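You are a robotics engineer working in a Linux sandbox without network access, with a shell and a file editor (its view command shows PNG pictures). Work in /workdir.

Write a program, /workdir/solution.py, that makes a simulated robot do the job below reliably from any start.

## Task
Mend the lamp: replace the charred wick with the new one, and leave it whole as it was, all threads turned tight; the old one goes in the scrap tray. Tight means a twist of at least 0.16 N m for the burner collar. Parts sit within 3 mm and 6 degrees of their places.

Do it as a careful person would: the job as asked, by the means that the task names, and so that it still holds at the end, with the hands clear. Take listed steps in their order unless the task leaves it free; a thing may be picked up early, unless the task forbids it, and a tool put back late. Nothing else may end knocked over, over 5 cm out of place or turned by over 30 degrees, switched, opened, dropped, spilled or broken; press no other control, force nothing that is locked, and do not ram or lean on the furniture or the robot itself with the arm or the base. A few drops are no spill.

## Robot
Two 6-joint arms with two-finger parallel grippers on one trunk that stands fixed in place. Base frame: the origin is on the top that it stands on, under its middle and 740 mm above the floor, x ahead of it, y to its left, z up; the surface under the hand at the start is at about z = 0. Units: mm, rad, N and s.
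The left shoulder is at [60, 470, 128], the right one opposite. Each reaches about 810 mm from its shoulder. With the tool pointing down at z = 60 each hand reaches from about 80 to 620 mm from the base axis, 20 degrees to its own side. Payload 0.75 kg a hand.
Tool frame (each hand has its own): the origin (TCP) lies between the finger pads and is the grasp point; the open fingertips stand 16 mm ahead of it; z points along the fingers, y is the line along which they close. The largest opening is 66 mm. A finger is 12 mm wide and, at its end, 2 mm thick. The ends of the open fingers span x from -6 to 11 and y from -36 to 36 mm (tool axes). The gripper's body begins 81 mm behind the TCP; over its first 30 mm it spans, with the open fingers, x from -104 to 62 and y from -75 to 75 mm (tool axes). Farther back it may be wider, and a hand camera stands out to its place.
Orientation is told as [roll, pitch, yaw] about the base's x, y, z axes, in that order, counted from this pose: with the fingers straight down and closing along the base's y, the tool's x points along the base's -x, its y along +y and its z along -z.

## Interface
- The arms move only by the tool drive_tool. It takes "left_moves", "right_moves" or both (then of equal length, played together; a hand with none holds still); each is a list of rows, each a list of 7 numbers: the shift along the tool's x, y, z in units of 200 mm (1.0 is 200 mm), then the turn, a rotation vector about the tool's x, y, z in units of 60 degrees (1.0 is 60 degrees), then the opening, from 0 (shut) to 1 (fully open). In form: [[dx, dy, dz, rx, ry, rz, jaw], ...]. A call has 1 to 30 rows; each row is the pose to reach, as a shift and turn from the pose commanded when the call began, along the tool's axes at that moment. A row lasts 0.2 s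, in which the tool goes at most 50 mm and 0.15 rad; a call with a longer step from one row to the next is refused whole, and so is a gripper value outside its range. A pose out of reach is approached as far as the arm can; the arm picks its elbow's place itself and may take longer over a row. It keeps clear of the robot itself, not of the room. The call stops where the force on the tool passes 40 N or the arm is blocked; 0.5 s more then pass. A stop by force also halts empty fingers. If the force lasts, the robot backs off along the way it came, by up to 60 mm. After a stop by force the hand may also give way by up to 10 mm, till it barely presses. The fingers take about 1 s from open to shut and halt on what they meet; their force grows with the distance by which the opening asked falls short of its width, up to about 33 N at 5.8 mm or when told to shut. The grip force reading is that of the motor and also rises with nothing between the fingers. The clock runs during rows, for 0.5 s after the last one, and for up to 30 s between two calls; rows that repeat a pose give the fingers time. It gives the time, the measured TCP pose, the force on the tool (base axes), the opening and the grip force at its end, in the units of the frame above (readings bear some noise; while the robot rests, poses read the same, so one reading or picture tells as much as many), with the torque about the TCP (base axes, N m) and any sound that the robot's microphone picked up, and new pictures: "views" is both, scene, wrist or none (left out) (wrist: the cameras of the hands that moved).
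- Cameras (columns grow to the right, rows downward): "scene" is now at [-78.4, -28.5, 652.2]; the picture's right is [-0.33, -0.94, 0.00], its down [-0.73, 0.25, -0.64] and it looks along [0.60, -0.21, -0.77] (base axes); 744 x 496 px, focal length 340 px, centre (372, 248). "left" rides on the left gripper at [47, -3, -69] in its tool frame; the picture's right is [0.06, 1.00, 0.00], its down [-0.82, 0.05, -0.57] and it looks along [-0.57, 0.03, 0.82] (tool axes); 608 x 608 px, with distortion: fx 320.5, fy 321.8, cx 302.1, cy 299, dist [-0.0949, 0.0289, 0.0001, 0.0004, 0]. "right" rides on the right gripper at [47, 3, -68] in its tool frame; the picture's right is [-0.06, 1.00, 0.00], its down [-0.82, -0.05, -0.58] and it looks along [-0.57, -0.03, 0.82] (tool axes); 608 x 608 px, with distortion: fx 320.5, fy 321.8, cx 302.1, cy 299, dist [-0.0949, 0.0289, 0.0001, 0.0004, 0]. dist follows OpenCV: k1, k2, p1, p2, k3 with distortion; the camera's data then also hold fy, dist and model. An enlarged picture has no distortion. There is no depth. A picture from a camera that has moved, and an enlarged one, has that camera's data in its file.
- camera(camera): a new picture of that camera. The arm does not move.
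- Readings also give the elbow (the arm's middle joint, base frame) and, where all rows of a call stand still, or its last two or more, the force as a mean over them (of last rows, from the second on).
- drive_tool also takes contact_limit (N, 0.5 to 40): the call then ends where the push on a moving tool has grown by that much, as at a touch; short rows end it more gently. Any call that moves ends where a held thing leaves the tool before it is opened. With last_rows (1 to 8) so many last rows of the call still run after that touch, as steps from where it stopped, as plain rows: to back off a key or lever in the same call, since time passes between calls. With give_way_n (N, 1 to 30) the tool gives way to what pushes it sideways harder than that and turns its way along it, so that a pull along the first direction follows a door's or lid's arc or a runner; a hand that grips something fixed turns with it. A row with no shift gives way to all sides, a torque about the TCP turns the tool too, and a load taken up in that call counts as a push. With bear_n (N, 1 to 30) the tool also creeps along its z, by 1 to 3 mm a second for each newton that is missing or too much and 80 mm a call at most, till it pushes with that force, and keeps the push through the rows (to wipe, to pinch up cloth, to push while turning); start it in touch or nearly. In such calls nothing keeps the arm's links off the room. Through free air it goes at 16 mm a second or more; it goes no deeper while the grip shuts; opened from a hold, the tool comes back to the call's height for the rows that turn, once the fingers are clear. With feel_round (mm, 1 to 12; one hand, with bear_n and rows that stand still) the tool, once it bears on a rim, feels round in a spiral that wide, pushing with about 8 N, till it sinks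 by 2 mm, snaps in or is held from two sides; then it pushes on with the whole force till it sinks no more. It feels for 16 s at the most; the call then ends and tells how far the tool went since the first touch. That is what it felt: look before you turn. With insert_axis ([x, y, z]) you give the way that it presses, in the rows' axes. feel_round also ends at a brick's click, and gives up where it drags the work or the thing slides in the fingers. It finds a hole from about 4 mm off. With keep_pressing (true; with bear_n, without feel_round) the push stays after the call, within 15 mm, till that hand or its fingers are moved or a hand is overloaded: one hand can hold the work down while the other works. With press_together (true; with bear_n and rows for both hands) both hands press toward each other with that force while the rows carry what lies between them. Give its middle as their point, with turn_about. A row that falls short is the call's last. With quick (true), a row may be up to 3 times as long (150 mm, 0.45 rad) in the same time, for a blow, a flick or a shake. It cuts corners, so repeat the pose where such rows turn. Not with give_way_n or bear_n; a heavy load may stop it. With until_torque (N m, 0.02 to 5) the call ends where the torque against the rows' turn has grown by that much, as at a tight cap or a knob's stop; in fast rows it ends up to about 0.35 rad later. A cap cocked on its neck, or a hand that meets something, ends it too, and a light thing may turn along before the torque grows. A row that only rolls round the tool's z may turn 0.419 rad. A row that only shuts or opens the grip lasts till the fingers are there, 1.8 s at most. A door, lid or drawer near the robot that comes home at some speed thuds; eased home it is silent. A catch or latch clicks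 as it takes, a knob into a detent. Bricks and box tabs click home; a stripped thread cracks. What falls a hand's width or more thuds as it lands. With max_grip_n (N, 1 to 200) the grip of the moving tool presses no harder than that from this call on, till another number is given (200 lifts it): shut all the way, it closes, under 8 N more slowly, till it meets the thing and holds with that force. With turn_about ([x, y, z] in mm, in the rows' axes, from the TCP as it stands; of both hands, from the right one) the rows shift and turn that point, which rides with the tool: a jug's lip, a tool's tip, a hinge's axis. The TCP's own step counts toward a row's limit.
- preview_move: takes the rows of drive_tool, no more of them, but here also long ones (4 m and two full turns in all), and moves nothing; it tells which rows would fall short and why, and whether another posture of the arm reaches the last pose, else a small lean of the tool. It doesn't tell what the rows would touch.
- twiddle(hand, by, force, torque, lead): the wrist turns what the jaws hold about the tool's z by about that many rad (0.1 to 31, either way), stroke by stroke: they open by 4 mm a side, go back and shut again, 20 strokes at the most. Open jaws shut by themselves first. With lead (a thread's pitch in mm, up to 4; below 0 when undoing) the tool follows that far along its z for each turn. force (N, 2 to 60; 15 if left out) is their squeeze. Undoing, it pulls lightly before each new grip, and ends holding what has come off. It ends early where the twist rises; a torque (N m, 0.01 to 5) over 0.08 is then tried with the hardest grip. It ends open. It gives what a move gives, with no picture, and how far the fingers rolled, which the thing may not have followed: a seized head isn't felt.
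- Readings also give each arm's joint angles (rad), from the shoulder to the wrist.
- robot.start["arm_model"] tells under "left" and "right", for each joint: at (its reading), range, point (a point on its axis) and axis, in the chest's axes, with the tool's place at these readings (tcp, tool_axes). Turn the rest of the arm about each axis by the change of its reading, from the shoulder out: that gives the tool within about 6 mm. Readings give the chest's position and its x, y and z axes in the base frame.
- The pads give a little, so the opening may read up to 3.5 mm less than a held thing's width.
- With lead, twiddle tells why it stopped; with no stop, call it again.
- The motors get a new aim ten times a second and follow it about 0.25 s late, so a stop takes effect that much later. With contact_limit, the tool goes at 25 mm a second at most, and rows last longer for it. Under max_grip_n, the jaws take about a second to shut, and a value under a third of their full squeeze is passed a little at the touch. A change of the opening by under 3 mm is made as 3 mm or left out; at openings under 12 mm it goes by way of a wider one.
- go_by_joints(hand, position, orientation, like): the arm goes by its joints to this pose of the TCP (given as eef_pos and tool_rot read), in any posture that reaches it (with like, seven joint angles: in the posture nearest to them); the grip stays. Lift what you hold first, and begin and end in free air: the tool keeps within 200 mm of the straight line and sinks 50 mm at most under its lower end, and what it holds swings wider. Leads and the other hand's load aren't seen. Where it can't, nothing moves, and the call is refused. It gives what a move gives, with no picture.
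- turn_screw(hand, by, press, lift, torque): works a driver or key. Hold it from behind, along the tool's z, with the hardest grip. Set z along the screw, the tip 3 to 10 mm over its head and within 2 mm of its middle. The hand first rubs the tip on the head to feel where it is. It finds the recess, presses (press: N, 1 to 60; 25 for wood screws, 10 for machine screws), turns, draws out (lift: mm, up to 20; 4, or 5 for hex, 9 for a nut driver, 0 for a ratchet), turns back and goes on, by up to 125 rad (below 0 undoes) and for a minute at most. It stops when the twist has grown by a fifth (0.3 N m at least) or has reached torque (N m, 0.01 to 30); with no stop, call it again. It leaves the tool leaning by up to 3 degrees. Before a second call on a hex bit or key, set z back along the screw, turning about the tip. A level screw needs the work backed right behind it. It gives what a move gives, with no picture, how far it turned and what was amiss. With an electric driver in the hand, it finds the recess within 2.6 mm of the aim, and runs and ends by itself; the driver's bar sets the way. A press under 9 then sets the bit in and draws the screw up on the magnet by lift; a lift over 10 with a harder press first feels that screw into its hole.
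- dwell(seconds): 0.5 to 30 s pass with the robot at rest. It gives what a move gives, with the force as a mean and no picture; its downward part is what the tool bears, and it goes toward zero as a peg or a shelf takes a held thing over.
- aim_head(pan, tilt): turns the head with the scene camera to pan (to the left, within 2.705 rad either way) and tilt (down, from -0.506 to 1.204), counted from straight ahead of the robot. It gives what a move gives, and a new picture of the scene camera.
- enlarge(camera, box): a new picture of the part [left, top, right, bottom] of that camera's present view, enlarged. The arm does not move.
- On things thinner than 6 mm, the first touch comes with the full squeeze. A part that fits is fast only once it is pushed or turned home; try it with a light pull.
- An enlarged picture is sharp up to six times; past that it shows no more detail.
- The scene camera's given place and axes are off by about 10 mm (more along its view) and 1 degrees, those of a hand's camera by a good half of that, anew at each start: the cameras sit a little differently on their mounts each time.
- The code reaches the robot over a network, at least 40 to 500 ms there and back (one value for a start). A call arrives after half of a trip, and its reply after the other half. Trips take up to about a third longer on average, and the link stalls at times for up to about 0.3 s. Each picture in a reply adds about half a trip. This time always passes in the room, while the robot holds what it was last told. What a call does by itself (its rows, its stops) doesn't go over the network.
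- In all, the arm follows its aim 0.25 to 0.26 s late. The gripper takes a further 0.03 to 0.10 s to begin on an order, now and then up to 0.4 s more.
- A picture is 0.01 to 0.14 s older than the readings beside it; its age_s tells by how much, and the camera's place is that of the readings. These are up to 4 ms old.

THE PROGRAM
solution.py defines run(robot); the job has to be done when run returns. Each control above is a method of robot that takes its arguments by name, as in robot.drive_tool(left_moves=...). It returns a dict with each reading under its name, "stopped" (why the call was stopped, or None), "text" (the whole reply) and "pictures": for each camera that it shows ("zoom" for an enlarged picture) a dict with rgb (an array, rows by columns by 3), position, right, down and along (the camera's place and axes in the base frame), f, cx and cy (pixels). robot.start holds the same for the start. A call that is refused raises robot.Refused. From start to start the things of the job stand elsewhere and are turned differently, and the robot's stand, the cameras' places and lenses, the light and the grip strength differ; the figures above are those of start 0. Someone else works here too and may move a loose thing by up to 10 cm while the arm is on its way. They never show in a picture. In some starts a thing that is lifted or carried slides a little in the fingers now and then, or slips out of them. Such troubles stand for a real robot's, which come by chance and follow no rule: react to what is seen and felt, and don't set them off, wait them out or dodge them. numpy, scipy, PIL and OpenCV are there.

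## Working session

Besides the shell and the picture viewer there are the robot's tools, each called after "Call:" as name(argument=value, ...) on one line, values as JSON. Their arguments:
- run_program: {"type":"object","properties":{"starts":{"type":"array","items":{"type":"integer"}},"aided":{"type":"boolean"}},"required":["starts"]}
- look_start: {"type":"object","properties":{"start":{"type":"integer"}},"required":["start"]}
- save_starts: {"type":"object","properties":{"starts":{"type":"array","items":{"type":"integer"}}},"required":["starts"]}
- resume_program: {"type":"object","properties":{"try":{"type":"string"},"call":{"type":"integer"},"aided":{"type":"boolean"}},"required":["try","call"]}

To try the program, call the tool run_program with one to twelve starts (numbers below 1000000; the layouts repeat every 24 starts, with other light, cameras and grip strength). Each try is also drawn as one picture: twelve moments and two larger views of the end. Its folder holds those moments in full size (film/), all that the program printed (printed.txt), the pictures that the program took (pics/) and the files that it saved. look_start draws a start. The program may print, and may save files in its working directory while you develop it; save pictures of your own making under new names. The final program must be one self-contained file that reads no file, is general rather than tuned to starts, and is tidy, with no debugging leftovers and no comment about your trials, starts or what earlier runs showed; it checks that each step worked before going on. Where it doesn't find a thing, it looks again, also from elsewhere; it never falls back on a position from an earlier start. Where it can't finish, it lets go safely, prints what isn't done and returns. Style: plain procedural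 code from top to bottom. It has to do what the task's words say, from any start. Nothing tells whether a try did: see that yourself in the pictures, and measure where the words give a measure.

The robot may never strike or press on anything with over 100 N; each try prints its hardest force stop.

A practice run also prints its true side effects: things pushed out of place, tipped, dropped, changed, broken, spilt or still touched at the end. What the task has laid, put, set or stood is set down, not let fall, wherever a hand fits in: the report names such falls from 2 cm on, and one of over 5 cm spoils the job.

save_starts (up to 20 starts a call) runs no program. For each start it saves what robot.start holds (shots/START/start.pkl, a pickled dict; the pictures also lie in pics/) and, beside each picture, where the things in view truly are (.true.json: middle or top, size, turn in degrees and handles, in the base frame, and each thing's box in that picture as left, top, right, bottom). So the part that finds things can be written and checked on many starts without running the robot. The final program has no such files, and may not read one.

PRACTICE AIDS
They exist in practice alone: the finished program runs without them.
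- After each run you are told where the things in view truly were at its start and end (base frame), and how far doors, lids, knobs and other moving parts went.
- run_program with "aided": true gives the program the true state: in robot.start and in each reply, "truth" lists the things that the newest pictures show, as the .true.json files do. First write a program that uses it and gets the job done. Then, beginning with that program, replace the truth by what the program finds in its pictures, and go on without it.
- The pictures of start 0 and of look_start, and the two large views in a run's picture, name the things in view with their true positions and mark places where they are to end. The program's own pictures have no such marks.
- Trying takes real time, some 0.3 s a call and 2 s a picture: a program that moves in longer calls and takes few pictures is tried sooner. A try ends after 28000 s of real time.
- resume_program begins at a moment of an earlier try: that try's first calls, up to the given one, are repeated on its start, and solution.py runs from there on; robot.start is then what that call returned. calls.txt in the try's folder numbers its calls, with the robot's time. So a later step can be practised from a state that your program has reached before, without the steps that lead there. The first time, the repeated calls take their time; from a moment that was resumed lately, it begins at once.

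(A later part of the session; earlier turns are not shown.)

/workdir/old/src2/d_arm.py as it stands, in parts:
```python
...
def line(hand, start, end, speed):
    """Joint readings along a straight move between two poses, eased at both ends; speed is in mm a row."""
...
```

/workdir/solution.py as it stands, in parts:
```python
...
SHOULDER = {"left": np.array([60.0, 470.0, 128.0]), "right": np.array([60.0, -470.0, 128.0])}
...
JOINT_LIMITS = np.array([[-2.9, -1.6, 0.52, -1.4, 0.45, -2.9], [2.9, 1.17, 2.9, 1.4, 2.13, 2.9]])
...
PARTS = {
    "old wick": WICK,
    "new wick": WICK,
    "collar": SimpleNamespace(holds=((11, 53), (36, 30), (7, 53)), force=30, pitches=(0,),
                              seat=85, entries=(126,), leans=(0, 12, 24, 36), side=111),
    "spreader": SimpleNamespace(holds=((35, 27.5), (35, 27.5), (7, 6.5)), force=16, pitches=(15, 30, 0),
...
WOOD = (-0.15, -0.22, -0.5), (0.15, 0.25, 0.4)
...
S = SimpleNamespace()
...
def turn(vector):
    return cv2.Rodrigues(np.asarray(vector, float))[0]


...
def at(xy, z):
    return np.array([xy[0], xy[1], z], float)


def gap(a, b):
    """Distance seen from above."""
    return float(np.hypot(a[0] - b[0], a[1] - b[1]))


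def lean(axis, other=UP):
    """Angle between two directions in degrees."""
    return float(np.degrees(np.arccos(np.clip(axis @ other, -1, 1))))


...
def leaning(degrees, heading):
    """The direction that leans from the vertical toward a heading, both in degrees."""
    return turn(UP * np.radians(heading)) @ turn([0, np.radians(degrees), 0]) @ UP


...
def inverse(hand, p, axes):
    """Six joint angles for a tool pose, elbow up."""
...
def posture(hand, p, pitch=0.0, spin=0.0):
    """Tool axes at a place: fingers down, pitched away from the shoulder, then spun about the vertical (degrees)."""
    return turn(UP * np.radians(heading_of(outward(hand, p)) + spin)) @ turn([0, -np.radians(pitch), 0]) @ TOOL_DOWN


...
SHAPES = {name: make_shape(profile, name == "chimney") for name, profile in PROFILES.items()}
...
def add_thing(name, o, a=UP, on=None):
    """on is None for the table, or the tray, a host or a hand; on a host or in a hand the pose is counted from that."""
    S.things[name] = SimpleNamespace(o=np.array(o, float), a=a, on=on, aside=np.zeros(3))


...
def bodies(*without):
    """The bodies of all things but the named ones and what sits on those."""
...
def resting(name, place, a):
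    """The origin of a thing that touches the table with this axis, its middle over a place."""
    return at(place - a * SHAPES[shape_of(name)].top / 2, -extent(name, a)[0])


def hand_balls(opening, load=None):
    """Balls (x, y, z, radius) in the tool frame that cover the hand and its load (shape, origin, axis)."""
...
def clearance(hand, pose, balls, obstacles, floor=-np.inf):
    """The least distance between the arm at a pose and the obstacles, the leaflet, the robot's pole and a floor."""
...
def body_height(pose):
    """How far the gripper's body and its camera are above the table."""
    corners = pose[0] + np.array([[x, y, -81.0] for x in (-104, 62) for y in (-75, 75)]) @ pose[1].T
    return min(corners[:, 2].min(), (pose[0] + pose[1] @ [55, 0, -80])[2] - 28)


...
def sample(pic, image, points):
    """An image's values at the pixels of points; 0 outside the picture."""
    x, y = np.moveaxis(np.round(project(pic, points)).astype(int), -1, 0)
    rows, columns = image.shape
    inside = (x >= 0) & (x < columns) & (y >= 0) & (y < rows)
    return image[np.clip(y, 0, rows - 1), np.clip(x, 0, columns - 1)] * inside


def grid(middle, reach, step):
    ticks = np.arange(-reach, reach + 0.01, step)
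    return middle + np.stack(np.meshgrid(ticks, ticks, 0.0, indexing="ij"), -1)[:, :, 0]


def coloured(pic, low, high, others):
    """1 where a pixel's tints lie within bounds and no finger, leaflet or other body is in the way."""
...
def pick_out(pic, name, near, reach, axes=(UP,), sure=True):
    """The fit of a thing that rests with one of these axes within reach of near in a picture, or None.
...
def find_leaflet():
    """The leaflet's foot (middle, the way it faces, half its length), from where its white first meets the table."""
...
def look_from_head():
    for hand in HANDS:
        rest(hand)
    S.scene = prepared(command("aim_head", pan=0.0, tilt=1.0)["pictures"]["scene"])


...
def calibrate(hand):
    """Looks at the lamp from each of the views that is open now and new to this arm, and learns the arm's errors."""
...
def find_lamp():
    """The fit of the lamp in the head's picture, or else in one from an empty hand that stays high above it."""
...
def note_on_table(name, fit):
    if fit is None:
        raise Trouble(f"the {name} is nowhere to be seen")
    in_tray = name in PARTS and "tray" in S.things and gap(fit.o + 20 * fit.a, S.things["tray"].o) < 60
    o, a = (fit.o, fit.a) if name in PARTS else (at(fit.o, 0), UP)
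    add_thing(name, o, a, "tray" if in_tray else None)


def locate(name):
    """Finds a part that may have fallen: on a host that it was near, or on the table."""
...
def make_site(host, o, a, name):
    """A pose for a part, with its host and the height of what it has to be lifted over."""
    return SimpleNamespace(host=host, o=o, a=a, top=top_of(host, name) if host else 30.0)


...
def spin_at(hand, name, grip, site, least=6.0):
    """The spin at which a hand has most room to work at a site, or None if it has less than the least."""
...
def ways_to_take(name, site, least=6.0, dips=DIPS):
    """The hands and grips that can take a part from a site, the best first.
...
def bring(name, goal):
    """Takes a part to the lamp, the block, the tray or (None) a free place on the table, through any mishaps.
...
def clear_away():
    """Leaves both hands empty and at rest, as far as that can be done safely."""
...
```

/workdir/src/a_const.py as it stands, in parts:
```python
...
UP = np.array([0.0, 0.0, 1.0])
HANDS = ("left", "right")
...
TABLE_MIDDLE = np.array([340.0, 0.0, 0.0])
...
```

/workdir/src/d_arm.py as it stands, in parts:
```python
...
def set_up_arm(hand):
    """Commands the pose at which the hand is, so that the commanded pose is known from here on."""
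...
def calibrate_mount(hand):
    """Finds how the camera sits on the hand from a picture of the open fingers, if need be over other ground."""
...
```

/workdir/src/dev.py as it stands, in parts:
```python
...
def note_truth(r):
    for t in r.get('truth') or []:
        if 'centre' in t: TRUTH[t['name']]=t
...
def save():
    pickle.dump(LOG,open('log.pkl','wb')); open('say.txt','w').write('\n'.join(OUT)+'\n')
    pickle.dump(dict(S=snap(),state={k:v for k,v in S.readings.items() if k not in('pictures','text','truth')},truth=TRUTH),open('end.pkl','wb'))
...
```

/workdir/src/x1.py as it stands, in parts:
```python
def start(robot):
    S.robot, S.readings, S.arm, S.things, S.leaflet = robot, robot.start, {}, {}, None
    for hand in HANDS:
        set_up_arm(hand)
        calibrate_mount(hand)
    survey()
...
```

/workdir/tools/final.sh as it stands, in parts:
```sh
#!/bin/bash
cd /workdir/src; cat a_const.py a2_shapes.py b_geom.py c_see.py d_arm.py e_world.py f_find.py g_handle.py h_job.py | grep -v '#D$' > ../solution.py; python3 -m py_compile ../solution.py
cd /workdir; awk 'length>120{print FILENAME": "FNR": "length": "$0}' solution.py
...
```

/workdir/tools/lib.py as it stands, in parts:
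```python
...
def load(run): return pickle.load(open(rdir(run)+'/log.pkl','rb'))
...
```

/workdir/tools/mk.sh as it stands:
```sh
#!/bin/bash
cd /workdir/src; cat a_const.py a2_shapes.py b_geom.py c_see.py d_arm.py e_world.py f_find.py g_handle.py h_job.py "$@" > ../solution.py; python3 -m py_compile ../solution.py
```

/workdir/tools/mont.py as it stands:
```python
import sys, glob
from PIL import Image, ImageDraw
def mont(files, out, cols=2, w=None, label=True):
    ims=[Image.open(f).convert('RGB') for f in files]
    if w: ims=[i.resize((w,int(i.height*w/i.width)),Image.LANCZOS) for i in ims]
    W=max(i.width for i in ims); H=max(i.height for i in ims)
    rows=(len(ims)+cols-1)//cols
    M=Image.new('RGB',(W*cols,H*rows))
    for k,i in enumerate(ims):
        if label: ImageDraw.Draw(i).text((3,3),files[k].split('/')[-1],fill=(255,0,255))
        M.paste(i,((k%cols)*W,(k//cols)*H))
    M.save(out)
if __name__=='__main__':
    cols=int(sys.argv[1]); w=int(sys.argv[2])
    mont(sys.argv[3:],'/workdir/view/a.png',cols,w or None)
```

View /workdir/runs/042_start164/film.png

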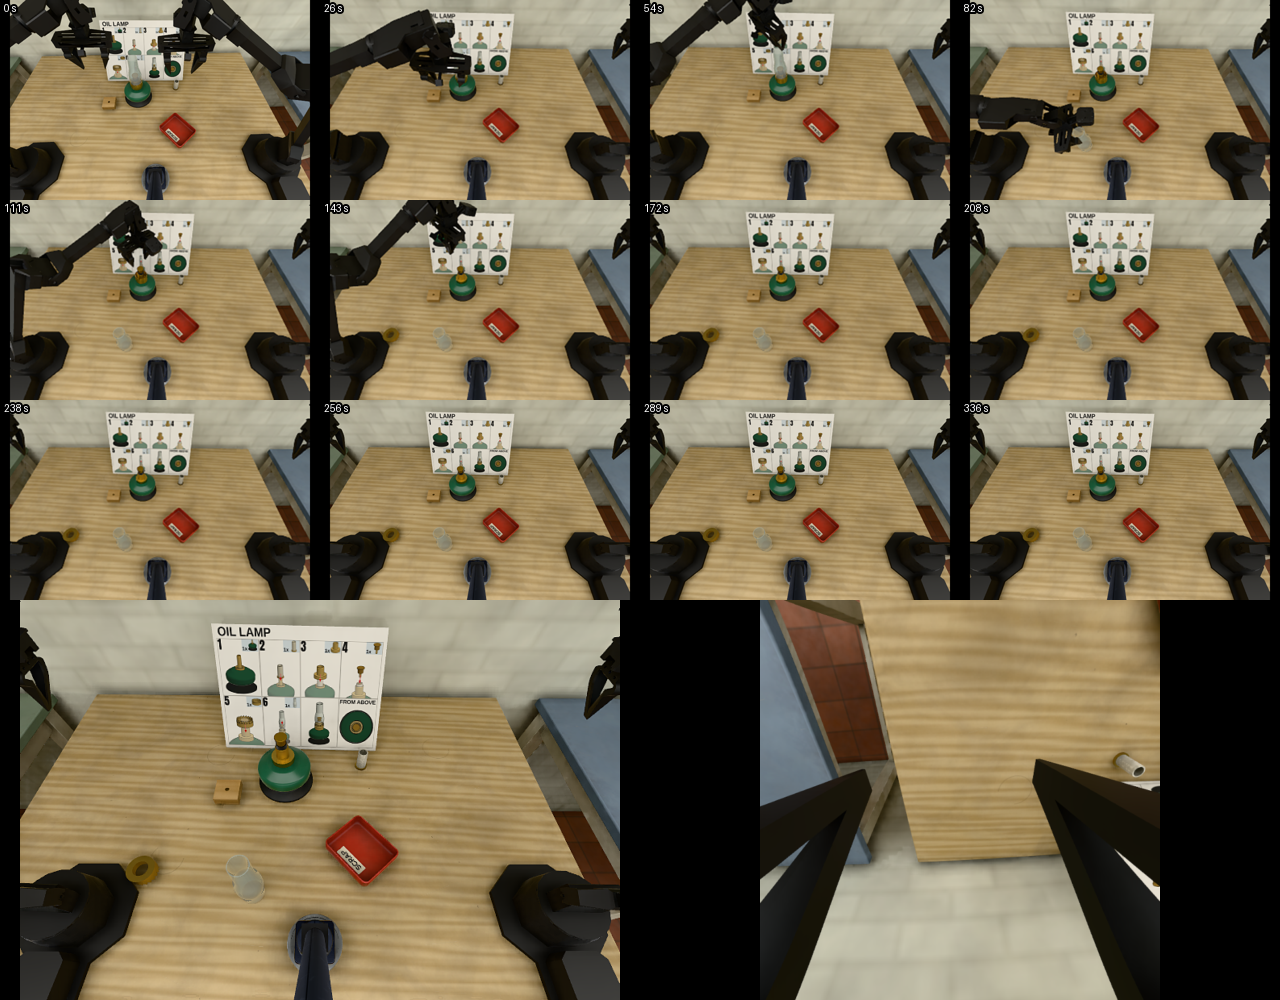

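```bash
cd /workdir; ls runs/042_start164/pics/*.png | xargs -n1 basename | sort -n | sed -n '36,56p' | tr '\n' ' '; echo; sed -n '58,80p' runs/042_start164/calls.txt | tr '\n' ';'; echo; sed -n '/^def posture/,/^def /p;/^def joints_for/,/^def /p;/^def reachable/,/^def /p;/^def inverse/,/^def /p;/^def hand_balls/,/^def /p;/^def clearance/,/^def /p;/^def bodies/,/^def /p;/^def body_height/,/^def /p;/^def locate/,/^def /p' solution.py; python3 tools/mont.py 4 330 runs/042_start164/pics/18[4-7]_zoom.png
```

```text
082_left.png 084_left.png 086_left.png 089_left.png 092_left.png 101_left.png 104_scene.png 105_zoom.png 106_zoom.png 107_zoom.png 108_zoom.png 112_scene.png 113_zoom.png 114_zoom.png 115_zoom.png 116_zoom.png 120_scene.png 121_zoom.png 122_zoom.png 123_zoom.png 124_zoom.png 
58 112.1 s drive_tool;59 112.1 s camera;60 113.6 s drive_tool;61 118.0 s drive_tool;62 118.0 s camera;63 121.6 s drive_tool;64 121.7 s camera;65 124.3 s drive_tool;66 124.4 s camera;67 126.5 s drive_tool;68 126.6 s camera;69 128.2 s drive_tool;70 128.2 s camera;71 134.7 s drive_tool;72 134.7 s camera;73 137.0 s drive_tool;74 138.0 s drive_tool;75 138.0 s camera;76 141.2 s drive_tool;77 142.8 s drive_tool;78 144.3 s drive_tool;79 146.3 s drive_tool;80 147.0 s drive_tool;
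def inverse(hand, p, axes):
    """Six joint angles for a tool pose, elbow up."""
    side, z = SIDE[hand], axes[:, 2]
    wrist = p - HAND_LENGTH * z - SHOULDER[hand]
    bearing, span = np.arctan2(wrist[1], wrist[0]), np.linalg.norm(wrist)
    slope = np.arctan2(np.hypot(wrist[0], wrist[1]), wrist[2])
    upper = slope - np.arccos(min(1.0, (UPPER_ARM ** 2 + span ** 2 - FOREARM ** 2) / (2 * UPPER_ARM * span)))
    lower = slope + np.arccos(min(1.0, (FOREARM ** 2 + span ** 2 - UPPER_ARM ** 2) / (2 * FOREARM * span)))
    out = np.array([np.cos(bearing), np.sin(bearing), 0.0])
    hinge, fore = np.array([-out[1], out[0], 0.0]), out * np.sin(lower) + UP * np.cos(lower)
    bend = unit(np.cross(fore, z))
    bend = bend if bend @ hinge >= 0 else -bend
    return np.array([side * bearing, upper - ELBOW_SKEW, lower - upper + ELBOW_SKEW,
                     side * np.arctan2(np.cross(hinge, bend) @ fore, hinge @ bend),
                     np.arctan2(np.cross(fore, z) @ bend, fore @ z),
                     side * np.arctan2(np.cross(bend, axes[:, 1]) @ z, bend @ axes[:, 1])])


def outward(hand, p):
def posture(hand, p, pitch=0.0, spin=0.0):
    """Tool axes at a place: fingers down, pitched away from the shoulder, then spun about the vertical (degrees)."""
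    return turn(UP * np.radians(heading_of(outward(hand, p)) + spin)) @ turn([0, -np.radians(pitch), 0]) @ TOOL_DOWN


def swing_onto(a, b):
def joints_for(hand, p, axes):
    """The joint readings at which the tool truly has a pose."""
    errors = S.arm[hand].errors
    q = inverse(hand, p - at(errors[8:], 0), axes)
    return q - joint_errors(q, errors)


def reachable(hand, p, axes, margin=0.0):
def reachable(hand, p, axes, margin=0.0):
    q, wrist = joints_for(hand, p, axes), p - HAND_LENGTH * axes[:, 2]
    return (bool((q > JOINT_LIMITS[0] + margin).all() and (q < JOINT_LIMITS[1] - margin).all())
            and min(gap(p, SHOULDER[hand]), gap(wrist, SHOULDER[hand]) + 50) > 165)


def tool(hand):
def bodies(*without):
    """The bodies of all things but the named ones and what sits on those."""
    found = []
    for name in S.things:
        if name not in without and host_of(name) not in without:
            found += stack(pile(name)[:2 if name == "lamp" else 1], *pose_of(name))
    return found


def extent(name, a):
def hand_balls(opening, load=None):
    """Balls (x, y, z, radius) in the tool frame that cover the hand and its load (shape, origin, axis)."""
    balls = [(55, 0, -80, 28), (0, 0, -150, 45), (0, 0, -200, 45)]
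    balls += [(x, y, -106, 27) for x in (-78, -40, 0, 36) for y in (-50, 0, 50)]
    balls += [(x, side * (opening / 2 + y), z, r) for side in (1, -1)
              for x, y, z, r in ((3, 1, 12, 5), (2, 5, -4, 10), (0, 10, -24, 16), (-3, 22, -55, 26))]
    if load is not None:
        shape, o, a = SHAPES[load[0]], *load[1:]
        u, v = across(a)
        balls += [(*(o + a * z + shape.radius * (u * np.cos(t) + v * np.sin(t))), 0)
                  for z in np.linspace(0, shape.top, 4) for t in np.arange(8) * np.pi / 4]
    return np.array(balls, float)


def clearance(hand, pose, balls, obstacles, floor=-np.inf):
def clearance(hand, pose, balls, obstacles, floor=-np.inf):
    """The least distance between the arm at a pose and the obstacles, the leaflet, the robot's pole and a floor."""
    p, axes = pose
    elbow = forward(hand, inverse(hand, p, axes))[2]
    points = np.vstack([p + balls[:, :3] @ axes.T, np.linspace(p - HAND_LENGTH * axes[:, 2], elbow, 5)])
    radii = np.r_[balls[:, 3], [40.0] * 5]
    room = points[:, 2] - floor
    cylinders = [(o, a, OBSTACLE_RADIUS.get(name, SHAPES[name].radius), SHAPES[name].top) for name, o, a in obstacles]
    feet = [(at(xy + S.arm[hand].errors[8:], 0), UP, radius, top) for *xy, radius, top in ROBOT_FEET]
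    for o, a, radius, top in cylinders + feet:
        z = (points - o) @ a
        out = np.array([np.linalg.norm(points - o - z[:, None] * a, axis=1) - radius, np.maximum(z - top, -z)])
        room = np.minimum(room, np.hypot(*np.maximum(out, 0)) + np.minimum(out.max(0), 0))
    if S.leaflet is not None:
        foot, front, half = S.leaflet
        d = points - foot
        room = np.minimum(room, np.max([d @ (front * 0.91 + UP * 0.42), np.abs(d @ np.cross(UP, front)) - half,
                                        points[:, 2] - 275], 0))
    return float((room - radii).min())


def body_height(pose):
def body_height(pose):
    """How far the gripper's body and its camera are above the table."""
    corners = pose[0] + np.array([[x, y, -81.0] for x in (-104, 62) for y in (-75, 75)]) @ pose[1].T
    return min(corners[:, 2].min(), (pose[0] + pose[1] @ [55, 0, -80])[2] - 28)


def balls_now(hand):
def locate(name):
    """Finds a part that may have fallen: on a host that it was near, or on the table."""
    (o, a), lodged = pose_of(name), None
    add_thing(name, o, a)
    host = min(HOSTS, key=lambda host: gap(o, S.things[host].o))
    hand = gap(o, S.things[host].o) < 120 and take_view(S.things[host].o, HOST_VIEWS[host])
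    pic = hand and find(hand, host)
    if pic:
        lodged = fit_lodged(pic, name, host)
    if lodged:
        note_on_host(name, host, lodged)
    fit = lodged if convincing(name, lodged) else best_of(name, [lodged, search(name)])
    if fit and fit is lodged:
        note_on_host(name, host, fit)
    else:
        note_on_table(name, fit)


def survey():
```

View /workdir/view/a.png

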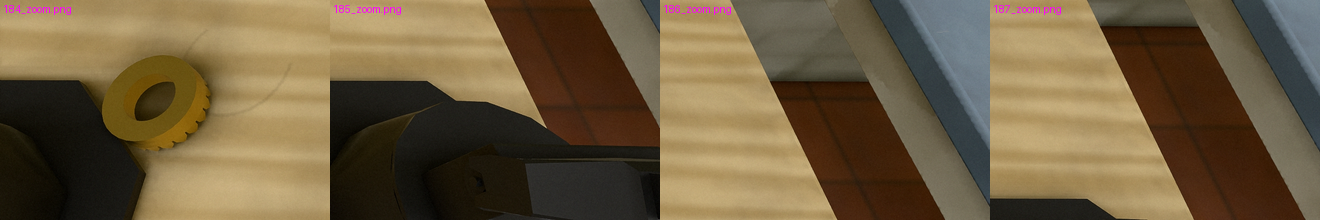

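```bash
cd /workdir; cat > tools/t15.py <<'P'
import json,sys,numpy as np
sys.path.insert(0,'/workdir')
import solution as s
from types import SimpleNamespace as N
np.set_printoptions(suppress=True,precision=2,linewidth=160)
from PIL import Image
j=json.load(open('runs/042_start164/pics/184_zoom.json')); W,H=Image.open('runs/042_start164/pics/184_zoom.png').size
def ray(u,v,z):
    u,v=u*W/330,v*W/330
    d=np.array(j['along'])+np.array(j['right'])*(u-j['cx'])/j['f']+np.array(j['down'])*(v-j['cy'])/j['f']; p=np.array(j['position'])
    return p+d*(z-p[2])/d[2]
g=ray(150,98,23); print('gallery',g,'gap',s.gap(g,s.SHOULDER['left']))
for uv in ((80,82),(145,175),(0,82),(130,220)): print('plate',uv,ray(*uv,18),s.gap(ray(*uv,18),s.SHOULDER['left']))
s.S.arm={h:N(errors=np.zeros(10)) for h in s.HANDS}; s.S.things={}; s.S.leaflet=None; s.S.main='left'
name='gallery'; o=s.at(g,23); a=-s.UP
print(s.PARTS[name], s.SHAPES['gallery'].top)
for pitch in (-60,-45,-30,-15,0,15):
  for spin in (0,180,90,-90):
    axes=s.posture('left',o,pitch,0); axes=axes@s.turn([0,0,np.radians(spin)]) ; p=s.at(g,18)
    q=s.inverse('left',p,axes); ok=((q>s.JOINT_LIMITS[0])&(q<s.JOINT_LIMITS[1]))
    if spin in(0,180): print(pitch,spin,q,ok.astype(int),'room %.0f'%s.clearance('left',(p,axes),s.hand_balls(66),[]),'body %.0f'%s.body_height((p,axes)))
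P
python3 tools/t15.py; python3 - <<'P'
import pickle,glob
f=sorted(glob.glob('/workdir/shots/*/start.pkl'))[0]
d=pickle.load(open(f,'rb'))
m=d['arm_model']['left']
print([ (j['range']) for j in (m['joints'] if isinstance(m,dict) and 'joints' in m else m)])
P
```

```text
gallery [140.72 381.97  23.  ] gap 119.43610383004555
plate (80, 82) [153.51 435.2   18.  ] 99.7746678032026
plate (145, 175) [ 92.12 371.97  18.  ] 103.15822537182191
plate (0, 82) [153.46 488.45  18.  ] 95.2611019758516
plate (130, 220) [ 64.57 372.27  18.  ] 97.84167679505532
namespace(holds=((11, 57.5), (11, 57.5), (11, 57.5)), force=16, pitches=(0, 12), seat=99, entries=(160, 131), leans=(0, 15, 30, 45), side=90) 24.0
-60 0 [ 0.83  0.36  2.33  0.    1.5  -0.  ] [1 1 1 1 1 1] room -4 body -32
-60 180 [ 0.83  0.36  2.33  0.    1.5  -3.14] [1 1 1 1 1 0] room -1 body -18
-45 0 [ 0.83  0.15  2.44 -0.    1.33 -0.  ] [1 1 1 1 1 1] room -3 body 2
-45 180 [ 0.83  0.15  2.44 -0.    1.33 -3.14] [1 1 1 1 1 0] room 1 body 8
-30 0 [ 0.83 -0.07  2.57 -0.    1.17  0.  ] [1 1 1 1 1 1] room -13 body 36
-30 180 [ 0.83 -0.07  2.57 -0.    1.17 -3.14] [1 1 1 1 1 0] room 4 body 32
-15 0 [ 0.83 -0.3   2.7  -0.    1.   -0.  ] [1 1 1 1 1 1] room -18 body 69
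-15 180 [ 0.83 -0.3   2.7  -0.    1.   -3.14] [1 1 1 1 1 0] room -20 body 53
0 0 [ 0.83 -0.55  2.84 -0.    0.86  0.  ] [1 1 1 1 1 1] room -30 body 70
0 180 [ 0.83 -0.55  2.84 -0.    0.86 -3.14] [1 1 1 1 1 0] room -51 body 70
15 0 [ 0.83 -0.85  2.98 -0.    0.75  0.  ] [1 1 0 1 1 1] room -47 body 53
15 180 [ 0.83 -0.85  2.98 -0.    0.75 -3.14] [1 1 0 1 1 0] room -75 body 69
  File "<stdin>", line 5, in <module>
TypeError: string indices must be integers, not 'str'
```

```bash
cd /workdir; python3 tools/mont.py 3 330 runs/042_start164/pics/08[6-9]_left.png runs/042_start164/pics/092_left.png; python3 - <<'P'
import json,numpy as np
for n in ('082','084','086','089','092','101'):
    j=json.load(open(f'/workdir/runs/042_start164/pics/{n}_left.json')); print(n,np.round(j['position']))
P
```

```text
082 [365. 114. 190.]
084 [364. 116. 188.]
086 [364. 115. 188.]
089 [364. 116. 269.]
092 [345. 138. 334.]
101 [277. 214. 265.]
```

View /workdir/view/a.png

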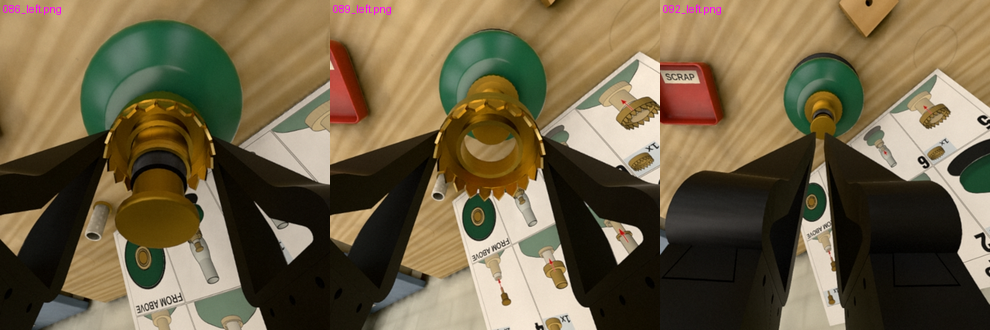

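```bash
cd /workdir; sed -n '/^def balls_now/,$p' src/e_world.py; sed -n '/^def survey/,$p' src/f_find.py; sed -n '/^def search/,/^def [a-z_]*(.*):$/p' src/f_find.py | head -50; grep -n "reachable(\|ROBOT_FEET" solution.py
```

```text
def balls_now(hand):
    name = held(hand)
    return hand_balls(width(hand), name and (shape_of(name), S.things[name].o, S.things[name].a))


def raised(hand, pose, height):
    """A pose lifted to a height, drawn back toward the shoulder as far as the reach asks."""
    p, axes = pose
    for back in range(0, 200, 15):
        place = at(p, max(p[2], height)) - outward(hand, p) * back
        if height <= p[2] or reachable(hand, place, axes):
            return joints_for(hand, place, axes)
    return joints_for(hand, p, axes)


def joint_path(hand, corners):
    """Joint readings, a row each, from one corner of a route to the next."""
    path = []
    for a, b in zip(corners, corners[1:]):
        (p0, axes0), (p1, axes1) = true_pose(hand, a), true_pose(hand, b)
        size = max(np.linalg.norm(p1 - p0), 230 * np.linalg.norm(rotvec(axes1 @ axes0.T)), 230 * np.abs(b - a).max())
        path += [a + share * (b - a) for share in shares(size, 28.0)] if size > 0.5 else []
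    return path or corners[-1:]


def travel(hand, pose):
    """Takes the shortest of some routes up, over and down that keeps well clear of everything."""
    start, balls, obstacles = tool(hand), balls_now(hand), bodies(held(hand))
    if not reachable(hand, *pose):
        raise Trouble(f"the {hand} arm can't reach {np.round(pose[0])}")
    ends = [(end[0], clearance(hand, end, balls, obstacles, 70)) for end in (start, pose)]
    heights = sorted({(max(a, start[0][2]), max(b, pose[0][2])) for a in range(0, 381, 45) for b in (0, a - 45, a)}
                     | {(start[0][2], max(b, pose[0][2])) for b in range(0, 381, 45)}, key=sum)
    best = -np.inf, None
    for first, second in heights:
        path = joint_path(hand, [S.arm[hand].q, raised(hand, start, first), raised(hand, pose, second),
                                 joints_for(hand, *pose)])
        spare = np.inf
        for q in path:
            step = true_pose(hand, q)
            wanted = min(TRAVEL_ROOM, *(room + 0.3 * np.linalg.norm(step[0] - p) for p, room in ends))
            spare = min(spare, clearance(hand, step, balls, obstacles, 70) - wanted + 3)
            if spare < best[0]:
                break
        best = max(best, (spare, path), key=lambda route: route[0])
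        if spare >= 0:
            break
    if best[0] < -0.5 * TRAVEL_ROOM:
        raise Trouble(f"the {hand} arm has no free way to {np.round(pose[0])}")
    follow(hand, best[1])


def rest(hand):
    """Takes a hand to its own side, out of the other's way and the head's view."""
    place = at(SHOULDER[hand] + [240, 0, 0], 325)
    if np.linalg.norm(tool(hand)[0] - place) > 40:
        travel(hand, (place, posture(hand, place)))


def take_turn(hand):
    """Only one hand at a time works between the shoulders."""
    rest(HANDS[hand == "left"])
def survey():
    """Finds the leaflet, the lamp with its parts, the tray, the block and the new wick."""
    look_from_head()
    find_leaflet()
    add_thing("lamp", TABLE_MIDDLE)
    for name in ("old wick", "collar", "spreader", "gallery", "chimney"):
        add_thing(name, UP * PARTS[name].seat, on="lamp")
    note_on_table("lamp", find_lamp())
    missing = []
    for name in ("tray", "block", "new wick"):
        fit = pick_out(S.scene, name, TABLE_MIDDLE, 400)
        say('survey',name,fit and fit.quality,fit and fit.o,tr(name)) #D
        if fit:
            add_thing(name, at(fit.o, 0))
        else:
            missing.append(name)
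    places = grid(TABLE_MIDDLE, 600, 5.0)
    bare = sample(S.scene, coloured(S.scene, *WOOD, bodies()), places) > 0
    S.bare = places[::4, ::4][(cv2.blur(bare.astype(np.float32), (19, 19)) > 0.96)[::4, ::4]]
    S.main = min(HANDS, key=lambda hand: gap(SHOULDER[hand], S.things["lamp"].o))
    calibrate(S.main)
    for name in missing:
        note_on_table(name, search(name))
def search(name):
    """The best fit of a thing on the table, from the head and then from the hands, or None."""
    look_from_head()
    if name == "lamp":
        return find_lamp()
    fit = pick_out(S.scene, name, TABLE_MIDDLE, 600, stances(name))
    say('head sees',name,fit and fit.quality,fit and fit.o,fit and lean(fit.a),fit and heading_of(fit.a),tr(name)) #D
    places = [at(pose_of(name)[0], 0)] if name in S.things else []
    if fit and name in PARTS:
        add_thing(name, fit.o, fit.a)
        middle = fit.o + fit.a * SHAPES[shape_of(name)].top / 2
        hand = take_view(middle, CLOSE_VIEWS)
        fit = look_for(name, hand, middle) if hand or not convincing(name, fit) else fit
    for place in places + [S.things["lamp"].o + at(shift, 0) for shift in SEARCH_PLACES]:
        if not convincing(name, fit):
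            fit = best_of(name, [fit, look_for(name, take_view(place, WIDE_VIEWS), place)])
    return fit


def note_on_table(name, fit):
20:ROBOT_FEET = [(0, 0, 62, 70), (0, 0, 38, 700), (60, 470, 112, 100), (60, -470, 112, 100), (60, 470, 65, 220),
528:def reachable(hand, p, axes, margin=0.0):
638:    while by > 20 and not reachable(hand, p + UP * by, axes):
785:    feet = [(at(xy + S.arm[hand].errors[8:], 0), UP, radius, top) for *xy, radius, top in ROBOT_FEET]
814:        if height <= p[2] or reachable(hand, place, axes):
832:    if not reachable(hand, *pose):
907:    for x, y, radius, _ in ROBOT_FEET:
1122:    if reachable(hand, *pose) and clearance(hand, pose, balls_now(hand), bodies(held(hand)), 60) > room:
1291:        if body_height(poses[0]) > 3 + 120 * margin and all(reachable(hand, *pose, margin) for pose in poses):
```

```bash
cd /workdir; python3 - <<'P'
import json,sys,numpy as np,cv2
from PIL import Image, ImageDraw
for k,n in enumerate(('185_zoom','186_zoom','183_scene')):
    print(n, Image.open(f'runs/042_start164/pics/{n}.png').size)
f='runs/042_start164/pics/183_scene'
j=json.load(open(f+'.json')); im=Image.open(f+'.png').convert('RGB'); K=3
im=im.resize((im.width*K,im.height*K),Image.LANCZOS); d=ImageDraw.Draw(im)
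def pr(P):
    v=P-np.array(j['position']); z=v@j['along']; return np.c_[j['cx']+j['f']*(v@j['right'])/z, j['cy']+j['f']*(v@j['down'])/z]*K
t=np.linspace(0,2*np.pi,60)
for r,z,c in ((104,20,'lime'),(75,20,'cyan'),(75,75,'yellow'),(65,160,'red')):
    d.line([tuple(x) for x in pr(np.c_[60+r*np.cos(t),470+r*np.sin(t),z+0*t])],fill=c)
c=pr(np.array([[60,470,80.]]))[0]; im.crop((c[0]-350,c[1]-300,c[0]+450,c[1]+300)).point(lambda v:int(255*(v/255)**0.55)).save('view/a.png')
P
```

```text
185_zoom (744, 496)
186_zoom (744, 496)
183_scene (744, 496)
```

View /workdir/view/a.png

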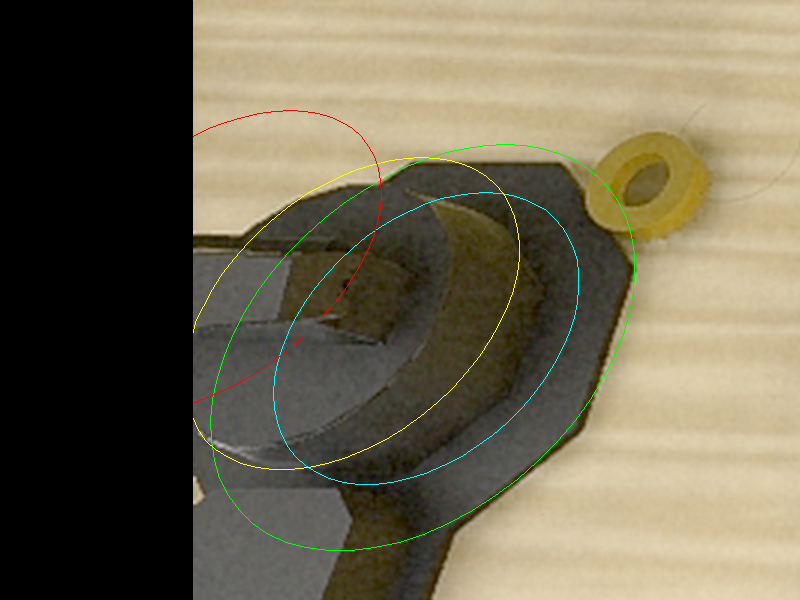

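```bash
cd /workdir; sed -n 898,912p solution.py; sed -n 1116,1135p solution.py; cat > tools/e_last5.py <<'E'
from tools.ed import sub
sub('a_const.py','''ROBOT_FEET = [(0, 0, 62, 70), (0, 0, 38, 700), (60, 470, 112, 100), (60, -470, 112, 100), (60, 470, 65, 220),
              (60, -470, 65, 220)]
''','''ROBOT_FEET = [(0, 0, 62, 70), (0, 0, 38, 700), (60, 470, 106, 22), (60, -470, 106, 22), (60, 470, 66, 220),
              (60, -470, 66, 220)]
''')
sub('d_arm.py','min(gap(p, SHOULDER[hand]), gap(wrist, SHOULDER[hand]) + 50) > 165)','gap(p, SHOULDER[hand]) > 100 and gap(wrist, SHOULDER[hand]) > 115)')
E
PYTHONPATH=$PYTHONPATH:. python3 tools/e_last5.py
cat > src/x9.py <<'E'


def run(robot):
    S.robot, S.readings, S.arm, S.things, S.leaflet = robot, robot.start, {}, {}, None
    try:
        note_truth(robot.start)
        for hand in HANDS:
            set_up_arm(hand); calibrate_mount(hand)
        look_from_head(); find_leaflet(); add_thing("lamp", TABLE_MIDDLE)
        for name in ("old wick", "collar", "spreader"):
            add_thing(name, UP * PARTS[name].seat, on="lamp")
        note_on_table("lamp", find_lamp())
        for name in ("tray", "block", "new wick", "chimney"):
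            add_thing(name, at(pick_out(S.scene, name, TABLE_MIDDLE, 400).o, 0))
        places = grid(TABLE_MIDDLE, 600, 5.0)
        bare = sample(S.scene, coloured(S.scene, *WOOD, bodies()), places) > 0
        S.bare = places[::4, ::4][(cv2.blur(bare.astype(np.float32), (19, 19)) > 0.96)[::4, ::4]]
        S.main = "left"; calibrate("left")
        add_thing("gallery", S.things["lamp"].o + [-130, 0, 0]); locate("gallery")
        say('FOUND',S.things['gallery'].o,S.things['gallery'].a,tr('gallery'))
        print('retries',bring("gallery", None),tr('gallery'))
        clear_away()
    except Exception:
        import traceback; say(traceback.format_exc()); print(traceback.format_exc()[-300:])
    save()
E
cat > tools/t16.py <<'P'
import sys,numpy as np
sys.path.insert(0,'/workdir')
import solution as s
from types import SimpleNamespace as N
s.S.arm={h:N(errors=np.zeros(10)) for h in s.HANDS}; s.S.things={}; s.S.leaflet=None; s.S.main='left'
for name,a in (('gallery',-s.UP),('gallery',s.UP),('collar',s.UP),('collar',s.leaning(111,45)),('new wick',s.leaning(94,45)),('spreader',s.leaning(76,45))):
  for r in (119,130,145,160):
    c=np.array([60,470,0])+r*np.array([.68,-.73,0]); site=s.make_site(None,s.resting(name,c,a),a,name)
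    print(name,round(s.lean(a)),r,[[(round(s.lean(g.a,-s.UP)),s.spin_at(h,name,g,site,l)) for h,g in s.ways_to_take(name,site,l)][:3] for l in (6.0,s.TIGHT_ROOM)])
P
tools/final.sh | grep -v "undefined top"; python3 tools/t16.py; cp old/solution_run041.py solution.py
```

```text
    for points in hulls:
        if ((points - pic["position"]) @ pic["along"]).min() > 10:
            cv2.fillConvexPoly(mask, cv2.convexHull(np.clip(project(pic, points), -2e4, 2e4).astype(np.int32)), 0)
    return mask if pic.get("fingers") is None else mask * (pic["fingers"] == 0)


def on_table(places, margin=0.0):
    """Which places lie on the table's open part, between the robot and the leaflet."""
    ok = (places[..., 0] > 10 + margin) & (places[..., 0] < 680 - margin) & (np.abs(places[..., 1]) < 600 - margin)
    for x, y, radius, _ in ROBOT_FEET:
        ok &= np.hypot(places[..., 0] - x, places[..., 1] - y) > radius
    if S.leaflet is not None:
        foot, front, half = S.leaflet
        before, beside = (places - foot) @ front, np.abs((places - foot) @ np.cross(UP, front)) - half
        ok &= (before > 12 + margin) | (beside > 60 + margin)

def view_of(hand, target, back, height, pitch, spin):
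    """A pose from which the hand's camera sees a place, or None if it is out of reach or too near to something."""
    axes = posture(hand, target, pitch, spin)
    pose = at(target, height) + unit(at(axes[:, 0], 0)) * back, axes
    room = 22 if S.arm[hand].sights else 55
    if reachable(hand, *pose) and clearance(hand, pose, balls_now(hand), bodies(held(hand)), 60) > room:
        return pose
    return None


def calibrate(hand):
    """Looks at the lamp from each of the views that is open now and new to this arm, and learns the arm's errors."""
    arm, lamp = S.arm[hand], S.things["lamp"]
    for view in LAMP_VIEWS:
        pose = None if view in arm.views else view_of(hand, lamp.o, *view)
        if pose is None:
            continue
        take_turn(hand)
        travel(hand, pose)
unused []
1894 lines 
gallery 180 119 [[(147, 0), (155, 0), (150, 0)], [(140, 0), (147, 0), (155, 0)]]
gallery 180 130 [[(147, 0), (155, 0), (165, 0)], [(140, 0), (147, 0), (155, 0)]]
gallery 180 145 [[(147, 0), (155, 0), (165, 0)], [(140, 0), (147, 0), (147, -135)]]
gallery 180 160 [[(140, 110), (147, 0), (147, 110)], [(140, 0), (140, 135), (147, 0)]]
gallery 0 119 [[], []]
gallery 0 130 [[], []]
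gallery 0 145 [[], [(0, 30)]]
gallery 0 160 [[(0, 30)], [(0, 30), (12, -110)]]
collar 0 119 [[], []]
collar 0 130 [[], []]
collar 0 145 [[], [(0, 30)]]
collar 0 160 [[(0, 30)], [(0, 30)]]
collar 111 119 [[], []]
collar 111 130 [[], []]
collar 111 145 [[], []]
collar 111 160 [[(71, 99.65162153164135), (71, -80.34837846835867), (78, 99.65162153164135)], [(71, 99.65162153164135), (71, -80.34837846835867), (78, 99.65162153164135)]]
new wick 94 119 [[], []]
new wick 94 130 [[], []]
new wick 94 145 [[], [(61, -77.3076439886156), (69, 102.69235601138439), (69, -77.3076439886156)]]
new wick 94 160 [[(54, -78.28134157850992), (61, 101.71865842149009), (61, -78.28134157850992)], [(54, 101.71865842149009), (54, -78.28134157850992), (61, 101.71865842149009)]]
spreader 76 119 [[], []]
spreader 76 130 [[], []]
spreader 76 145 [[], []]
spreader 76 160 [[(36, -81.58208284137919), (43, 98.41791715862081), (43, -81.58208284137919)], [(36, 98.41791715862081), (36, -81.58208284137919), (43, 98.41791715862081)]]
```

```bash
cd /workdir; tools/mk.sh dev.py x9.py
```

```text
(no output)
```

Call:
resume_program(try="042_start164", call=160, aided=true)

```text
start 164: the program ran to its end; ended at 670 s after 214 calls; force stops 0; side effects: none; picture: runs/043_start164/film.png
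truly, at the start (base frame, mm): oil lamp base middle [396.0, 78.0, 71.0], turned -89.0 degrees; new wick middle [446.0, -122.0, 28.0], turned -54.0 degrees; flame spreader middle [396.0, 78.0, 142.0], turned -89.0 degrees; chimney gallery middle [396.0, 78.0, 111.0], turned -89.0 degrees; glass chimney middle [396.0, 78.0, 178.0], turned -89.0 degrees; burner collar middle [396.0, 78.0, 108.0], turned -89.0 degrees; charred wick middle [396.0, 78.0, 113.0], turned -89.0 degrees; scrap tray top [193.0, -102.0, 4.0], turned 41.0 degrees; spreader block middle [350.0, 220.0, 12.0], turned -90.0 degrees; scrap tray middle [193.0, -102.0, 15.0], turned 41.0 degrees; lamp leaflet middle [600.0, 41.0, 133.0], turned -91.0 degrees
truly, at the end (base frame, mm): oil lamp base middle [396.0, 78.0, 71.0], turned -89.0 degrees; new wick middle [446.0, -122.0, 28.0], turned -54.0 degrees; flame spreader middle [396.0, 78.0, 142.0], turned -89.0 degrees; chimney gallery middle [151.0, 380.0, 29.0], turned 38.0 degrees; glass chimney middle [105.0, 131.0, 75.0], turned -124.0 degrees; burner collar middle [396.0, 78.0, 108.0], turned -89.0 degrees; charred wick middle [396.0, 78.0, 113.0], turned -89.0 degrees; scrap tray top [193.0, -102.0, 4.0], turned 41.0 degrees; spreader block middle [350.0, 220.0, 12.0], turned -90.0 degrees; lamp leaflet middle [600.0, 41.0, 133.0], turned -91.0 degrees
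Mishap with the gallery: the gallery slipped from its place in the fingers.
Mishap with the gallery: the fingers didn't get round the gallery.
Mishap with the gallery: the robot refused drive_tool: row 6 steps farther than a row can; nothing moved.
Mishap with the gallery: the gallery is no longer under the hand.
Mishap with the gallery: the robot refused drive_tool: row 1 steps farther than a row can; nothing moved.
Mishap with the gallery: the robot refused drive_tool: row 1 steps farther than a row can; nothing moved.
Mishap with the gallery: the robot refused drive_tool: row 1 steps farther than a row can; nothing moved.
Mishap with the gallery: the robot refused drive_tool: row 1 steps farther than a row can; nothing moved.
Mishap with the gallery: the robot refused drive_tool: row 1 steps farther than a row can; nothing moved.
Mishap with the gallery: the robot refused drive_tool: row 1 steps farther than a row can; nothing moved.
Mishap with the gallery: the robot refused drive_tool: row 1 steps farther than a row can; nothing moved.
Mishap with the gallery: the robot refused drive_tool: row 1 steps farther than a row can; nothing moved.

  File "solution.py", line 1930, in command
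    r=_command(name,**kw); note_truth(r)
  File "solution.py", line 490, in command
    raise Trouble(f"the robot refused {name}: {refusal}") from refusal
<run_path>.Trouble: the robot refused drive_tool: row 1 steps farther than a row can; nothing moved
```

```bash
cd /workdir; cp old/solution_run041.py solution.py; n=$(grep -n FOUND runs/043_start164/say.txt | cut -d: -f1); sed -n "$((n-2)),$((n+52))p" runs/043_start164/say.txt | cut -c1-175; sed -n '/^def send/,/^def lead_terms/p' src/d_arm.py
```

```text
[36 389s] view left (120, 200, 25, 0) 0.74 [-0.1 0.3 1.1] 0.15
[42 395s] head sees gallery 0.65 [140.6 381.1 25.4] 179.19 97.45 
[44 410s] FOUND [137.4 377.8 23.3] [ 0. -0. -1.] 
[44 410s] PLAN gallery None left 145 None [409.9 374.2 33.9] 104
[47 425s] find left gallery 0.72 [ 0. -0.5 0.6] [137.5 377.3 23.8] 179.04 
[49 427s] find left gallery 0.76 [ 0.2 -0.4 0. ] [137.7 377.  23.9] 179.70 
[49 427s]   miss [ 0.4  0.3 -21.7]
[51 430s] find left gallery 0.76 [ 0.2 -0.1 0.2] [137.9 376.9 24. ] 179.96 
[51 430s]   miss [ 0.1 -0.4 0.5]
[53 431s] took gallery w 56.70 [ 7.2 0. -1.5] tight [-0. -0.1 -0.1] 0.1 q 0.76 loose [-0. -0.1 -0.1] 0.1 q 0.76 0.76 true [145 368   0] y23 t180
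[55 436s] load gallery q 0.11/0.76 [-0.9 0.2 3.3] 0.6 SLID w 56.50 [139. 375.9 73.5] true [147 367  26] y34 t115
[55 436s] TROUBLE the gallery slipped from its place in the fingers
[57 438s] load gallery q 0.11/0.76 [-0.5 0.  2.9] 0.3 SLID w 56.50 [138.9 376.  73.6] true [147 367  26] y34 t115
[58 441s] lay 65.19 [142.6 372.2 64.6] F [ 2.8 -2.1 -2.5] Tz 0.02 spin 3.3 lag 4 w 56.50 13.80
[59 443s] lay 62.19 [142.2 372.6 62. ] F [ 2.8 -3.7 -2.3] Tz 0.01 spin 3.4 lag -0 w 56.50 14.00
[60 445s] lay 59.19 [142.6 372.1 58.7] F [ 1.3 -0.6 -2.2] Tz 0.08 spin 3.5 lag -2 w 56.50 13.50
[61 447s] lay 56.19 [143. 372.2 56.3] F [ 1.2 -2. -1.5] Tz 0.07 spin 3.3 lag 4 w 56.50 13.50
[62 449s] lay 53.19 [142.8 372.1 52.8] F [ 1.9 -2.9 -2.9] Tz 0.02 spin 3.5 lag -2 w 56.50 13.60
[63 451s] lay 50.19 [142.5 372.4 49.7] F [-1.6 1.4 -2. ] Tz -0.01 spin 3.3 lag 3 w 56.50 13.70
[64 453s] lay 47.19 [143.1 372.2 47. ] F [ 0.2 -0.9 -1.9] Tz -0.04 spin 3.3 lag 1 w 56.50 13.50
[65 455s] lay 44.19 [142.8 371.9 43.9] F [ 3.5 -2.9 -2.6] Tz -0.01 spin 3.3 lag 2 w 56.50 13.30
[66 457s] lay 41.19 [142.6 372.2 41. ] F [ 1.9 -2.6 -5.5] Tz 0.03 spin 3.5 lag -3 w 56.50 14.00
[67 459s] lay 38.19 [142.8 371.9 38.2] F [ 0.3 -1.2 -2. ] Tz 0.02 spin 3.5 lag -1 w 56.50 14.40
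[68 461s] lay 35.19 [142.6 372.2 36.9] F [ 2.5 -3.2 7.7] Tz -0.02 spin 3.3 lag 2 w 56.50 14.20
[69 463s] lay 32.19 [141.8 373.1 34.9] F [-2.3 3.5 12.9] Tz -0.02 spin 3.3 lag 2 w 56.50 14.00
[70 465s] lay 29.19 [141.4 373.5 31.2] F [-3.1 4.1 7.8] Tz -0.01 spin 3.1 lag 4 w 56.50 14.00
[71 468s] lay 26.19 [141. 374.  27.8] F [-0.7 1.2 6.5] Tz 0.08 spin 3.3 lag 1 w 56.40 13.80
[72 470s] lay 23.19 [141.6 373.2 23.9] F [-0.4 0.2 -1.5] Tz 0.01 spin 3.3 lag 2 w 55.00 15.70
[73 472s] lay 20.19 [141.4 372.2 21.4] F [-0.3 0.6 0.3] Tz 0.03 spin 3.3 lag 1 w 53.90 15.60
[74 474s] lay 17.19 [141.2 373.3 19.2] F [-1.4 -0.4 6.4] Tz -0.05 spin 3.3 lag 0 w 53.40 14.00
[83 487s] head sees gallery 0.50 [139.5 402.5 30.1] 89.30 -53.07 true [151 380  -2] y38 t90
[85 501s] PLAN gallery None left 61 None [414.8 377.  14.5] 30
[88 507s] find left gallery 0.71 [ 0.9 -1.8 -0.1] [126.2 408.2 28.9] 90.43 true [151 380  -2] y38 t90
[90 508s] find left gallery 0.72 [ 0.1 0.1 -0.2] [126.3 408.3 28.6] 90.50 true [151 380  -2] y38 t90
[90 508s]   miss [ -2.1  0.9 -66.1]
[92 510s] find left gallery 0.72 [-0.4 0.4 -0. ] [125.9 408.7 28.6] 89.13 true [151 380  -2] y38 t90
[92 510s]   miss [ -1.1 -0.3 -67.3]
[94 514s] find left gallery 0.72 [-0.5 0.5 0. ] [125.4 409.2 28.6] 87.23 true [151 380  -2] y38 t90
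[94 514s]   miss [ 2.4 -2.3 -67.8]
[96 517s] find left gallery 0.73 [-0.4 0.8 -0. ] [125.1 410.  28.6] 84.77 true [151 380  -2] y38 t90
[96 517s]   miss [ 6.  -5.3 -67.4]
[98 520s] find left gallery 0.73 [-0.5 0.9 -0. ] [124.5 410.9 28.6] 82.11 true [151 380  -2] y38 t90
[98 520s]   miss [ 9.  -8.4 -66.1]
[100 523s] find left gallery 0.74 [-0.7 1.  0. ] [123.8 411.9 28.6] 79.27 true [151 380  -2] y38 t90
[100 523s]   miss [ 12.7 -12.2 -65.5]
[102 526s] find left gallery 0.75 [-0.3 1.5 0.1] [123.5 413.4 28.7] 75.78 true [151 380  -2] y38 t90
[102 526s]   miss [ 17.4 -16.6 -65.1]
[104 529s] find left gallery 0.76 [-0.3 1.3 0. ] [123.2 414.7 28.8] 72.21 true [151 380  -2] y38 t90
[104 529s]   miss [ 22.2 -20.9 -65.1]
[106 531s] find left gallery 0.77 [-0.1 2.2 0.3] [123.1 416.9 29. ] 68.60 true [151 380  -2] y38 t90
[106 531s]   miss [ 37.8 -33.5 -94.3]
[106 531s] TROUBLE the fingers didn't get round the gallery
[115 537s] head sees gallery 0.54 [139.3 402.9 29.8] 89.89 -52.46 true [151 380  -2] y38 t90
[117 550s] PLAN gallery None left 49 None [417.3 378.4  7.5] 15
[120 554s] find left gallery 0.75 [ 0.6 -0.6 -1.8] [137.3 397.6 24.1] 89.43 true [151 380  -2] y38 t90
def send(hand, aims, **options):
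    """Drives through joint aims, in rows as short as the robot asks; raises Trouble if it is stopped."""
    arm, steps = S.arm[hand], []
    for before, after in zip([arm.aim, *aims], aims):
        (p0, axes0, _), (p1, axes1, _) = forward(hand, before), forward(hand, after)
        widest = 0.38 if np.allclose(before[:5], after[:5]) else 0.135
        count = int(max(np.linalg.norm(p1 - p0) / 45, max(np.linalg.norm(rotvec(axes1 @ axes0.T)),
                                                          abs(after[5] - before[5])) / widest)) + 1
        steps += list(np.linspace(before, after, count + 1)[1:])
    for first in range(0, len(steps), 30):
        p0, axes0, _ = forward(hand, arm.aim)
        rows = []
        for q in steps[first:first + 30]:
            p, axes, _ = forward(hand, q)
            rows.append([*(axes0.T @ (p - p0) / 200).tolist(), *(rotvec(axes0.T @ axes) / np.radians(60)).tolist(),
                         arm.jaw])
        stopped = command("drive_tool", **{hand + "_moves": rows}, views="none", **options)["stopped"]
        arm.q, arm.aim, arm.lesson = read_joints(hand) + np.mean(arm.biases[-12:], 0), q, None
        if stopped:
            arm.aim, arm.slipped = read_pose(hand), arm.slipped or "left the tool" in stopped
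            arm.doubt[:, 0, 0] += 0.003 ** 2
            raise Trouble(f"the {hand} arm was stopped: {stopped}")


def lead_terms(q, way):
```

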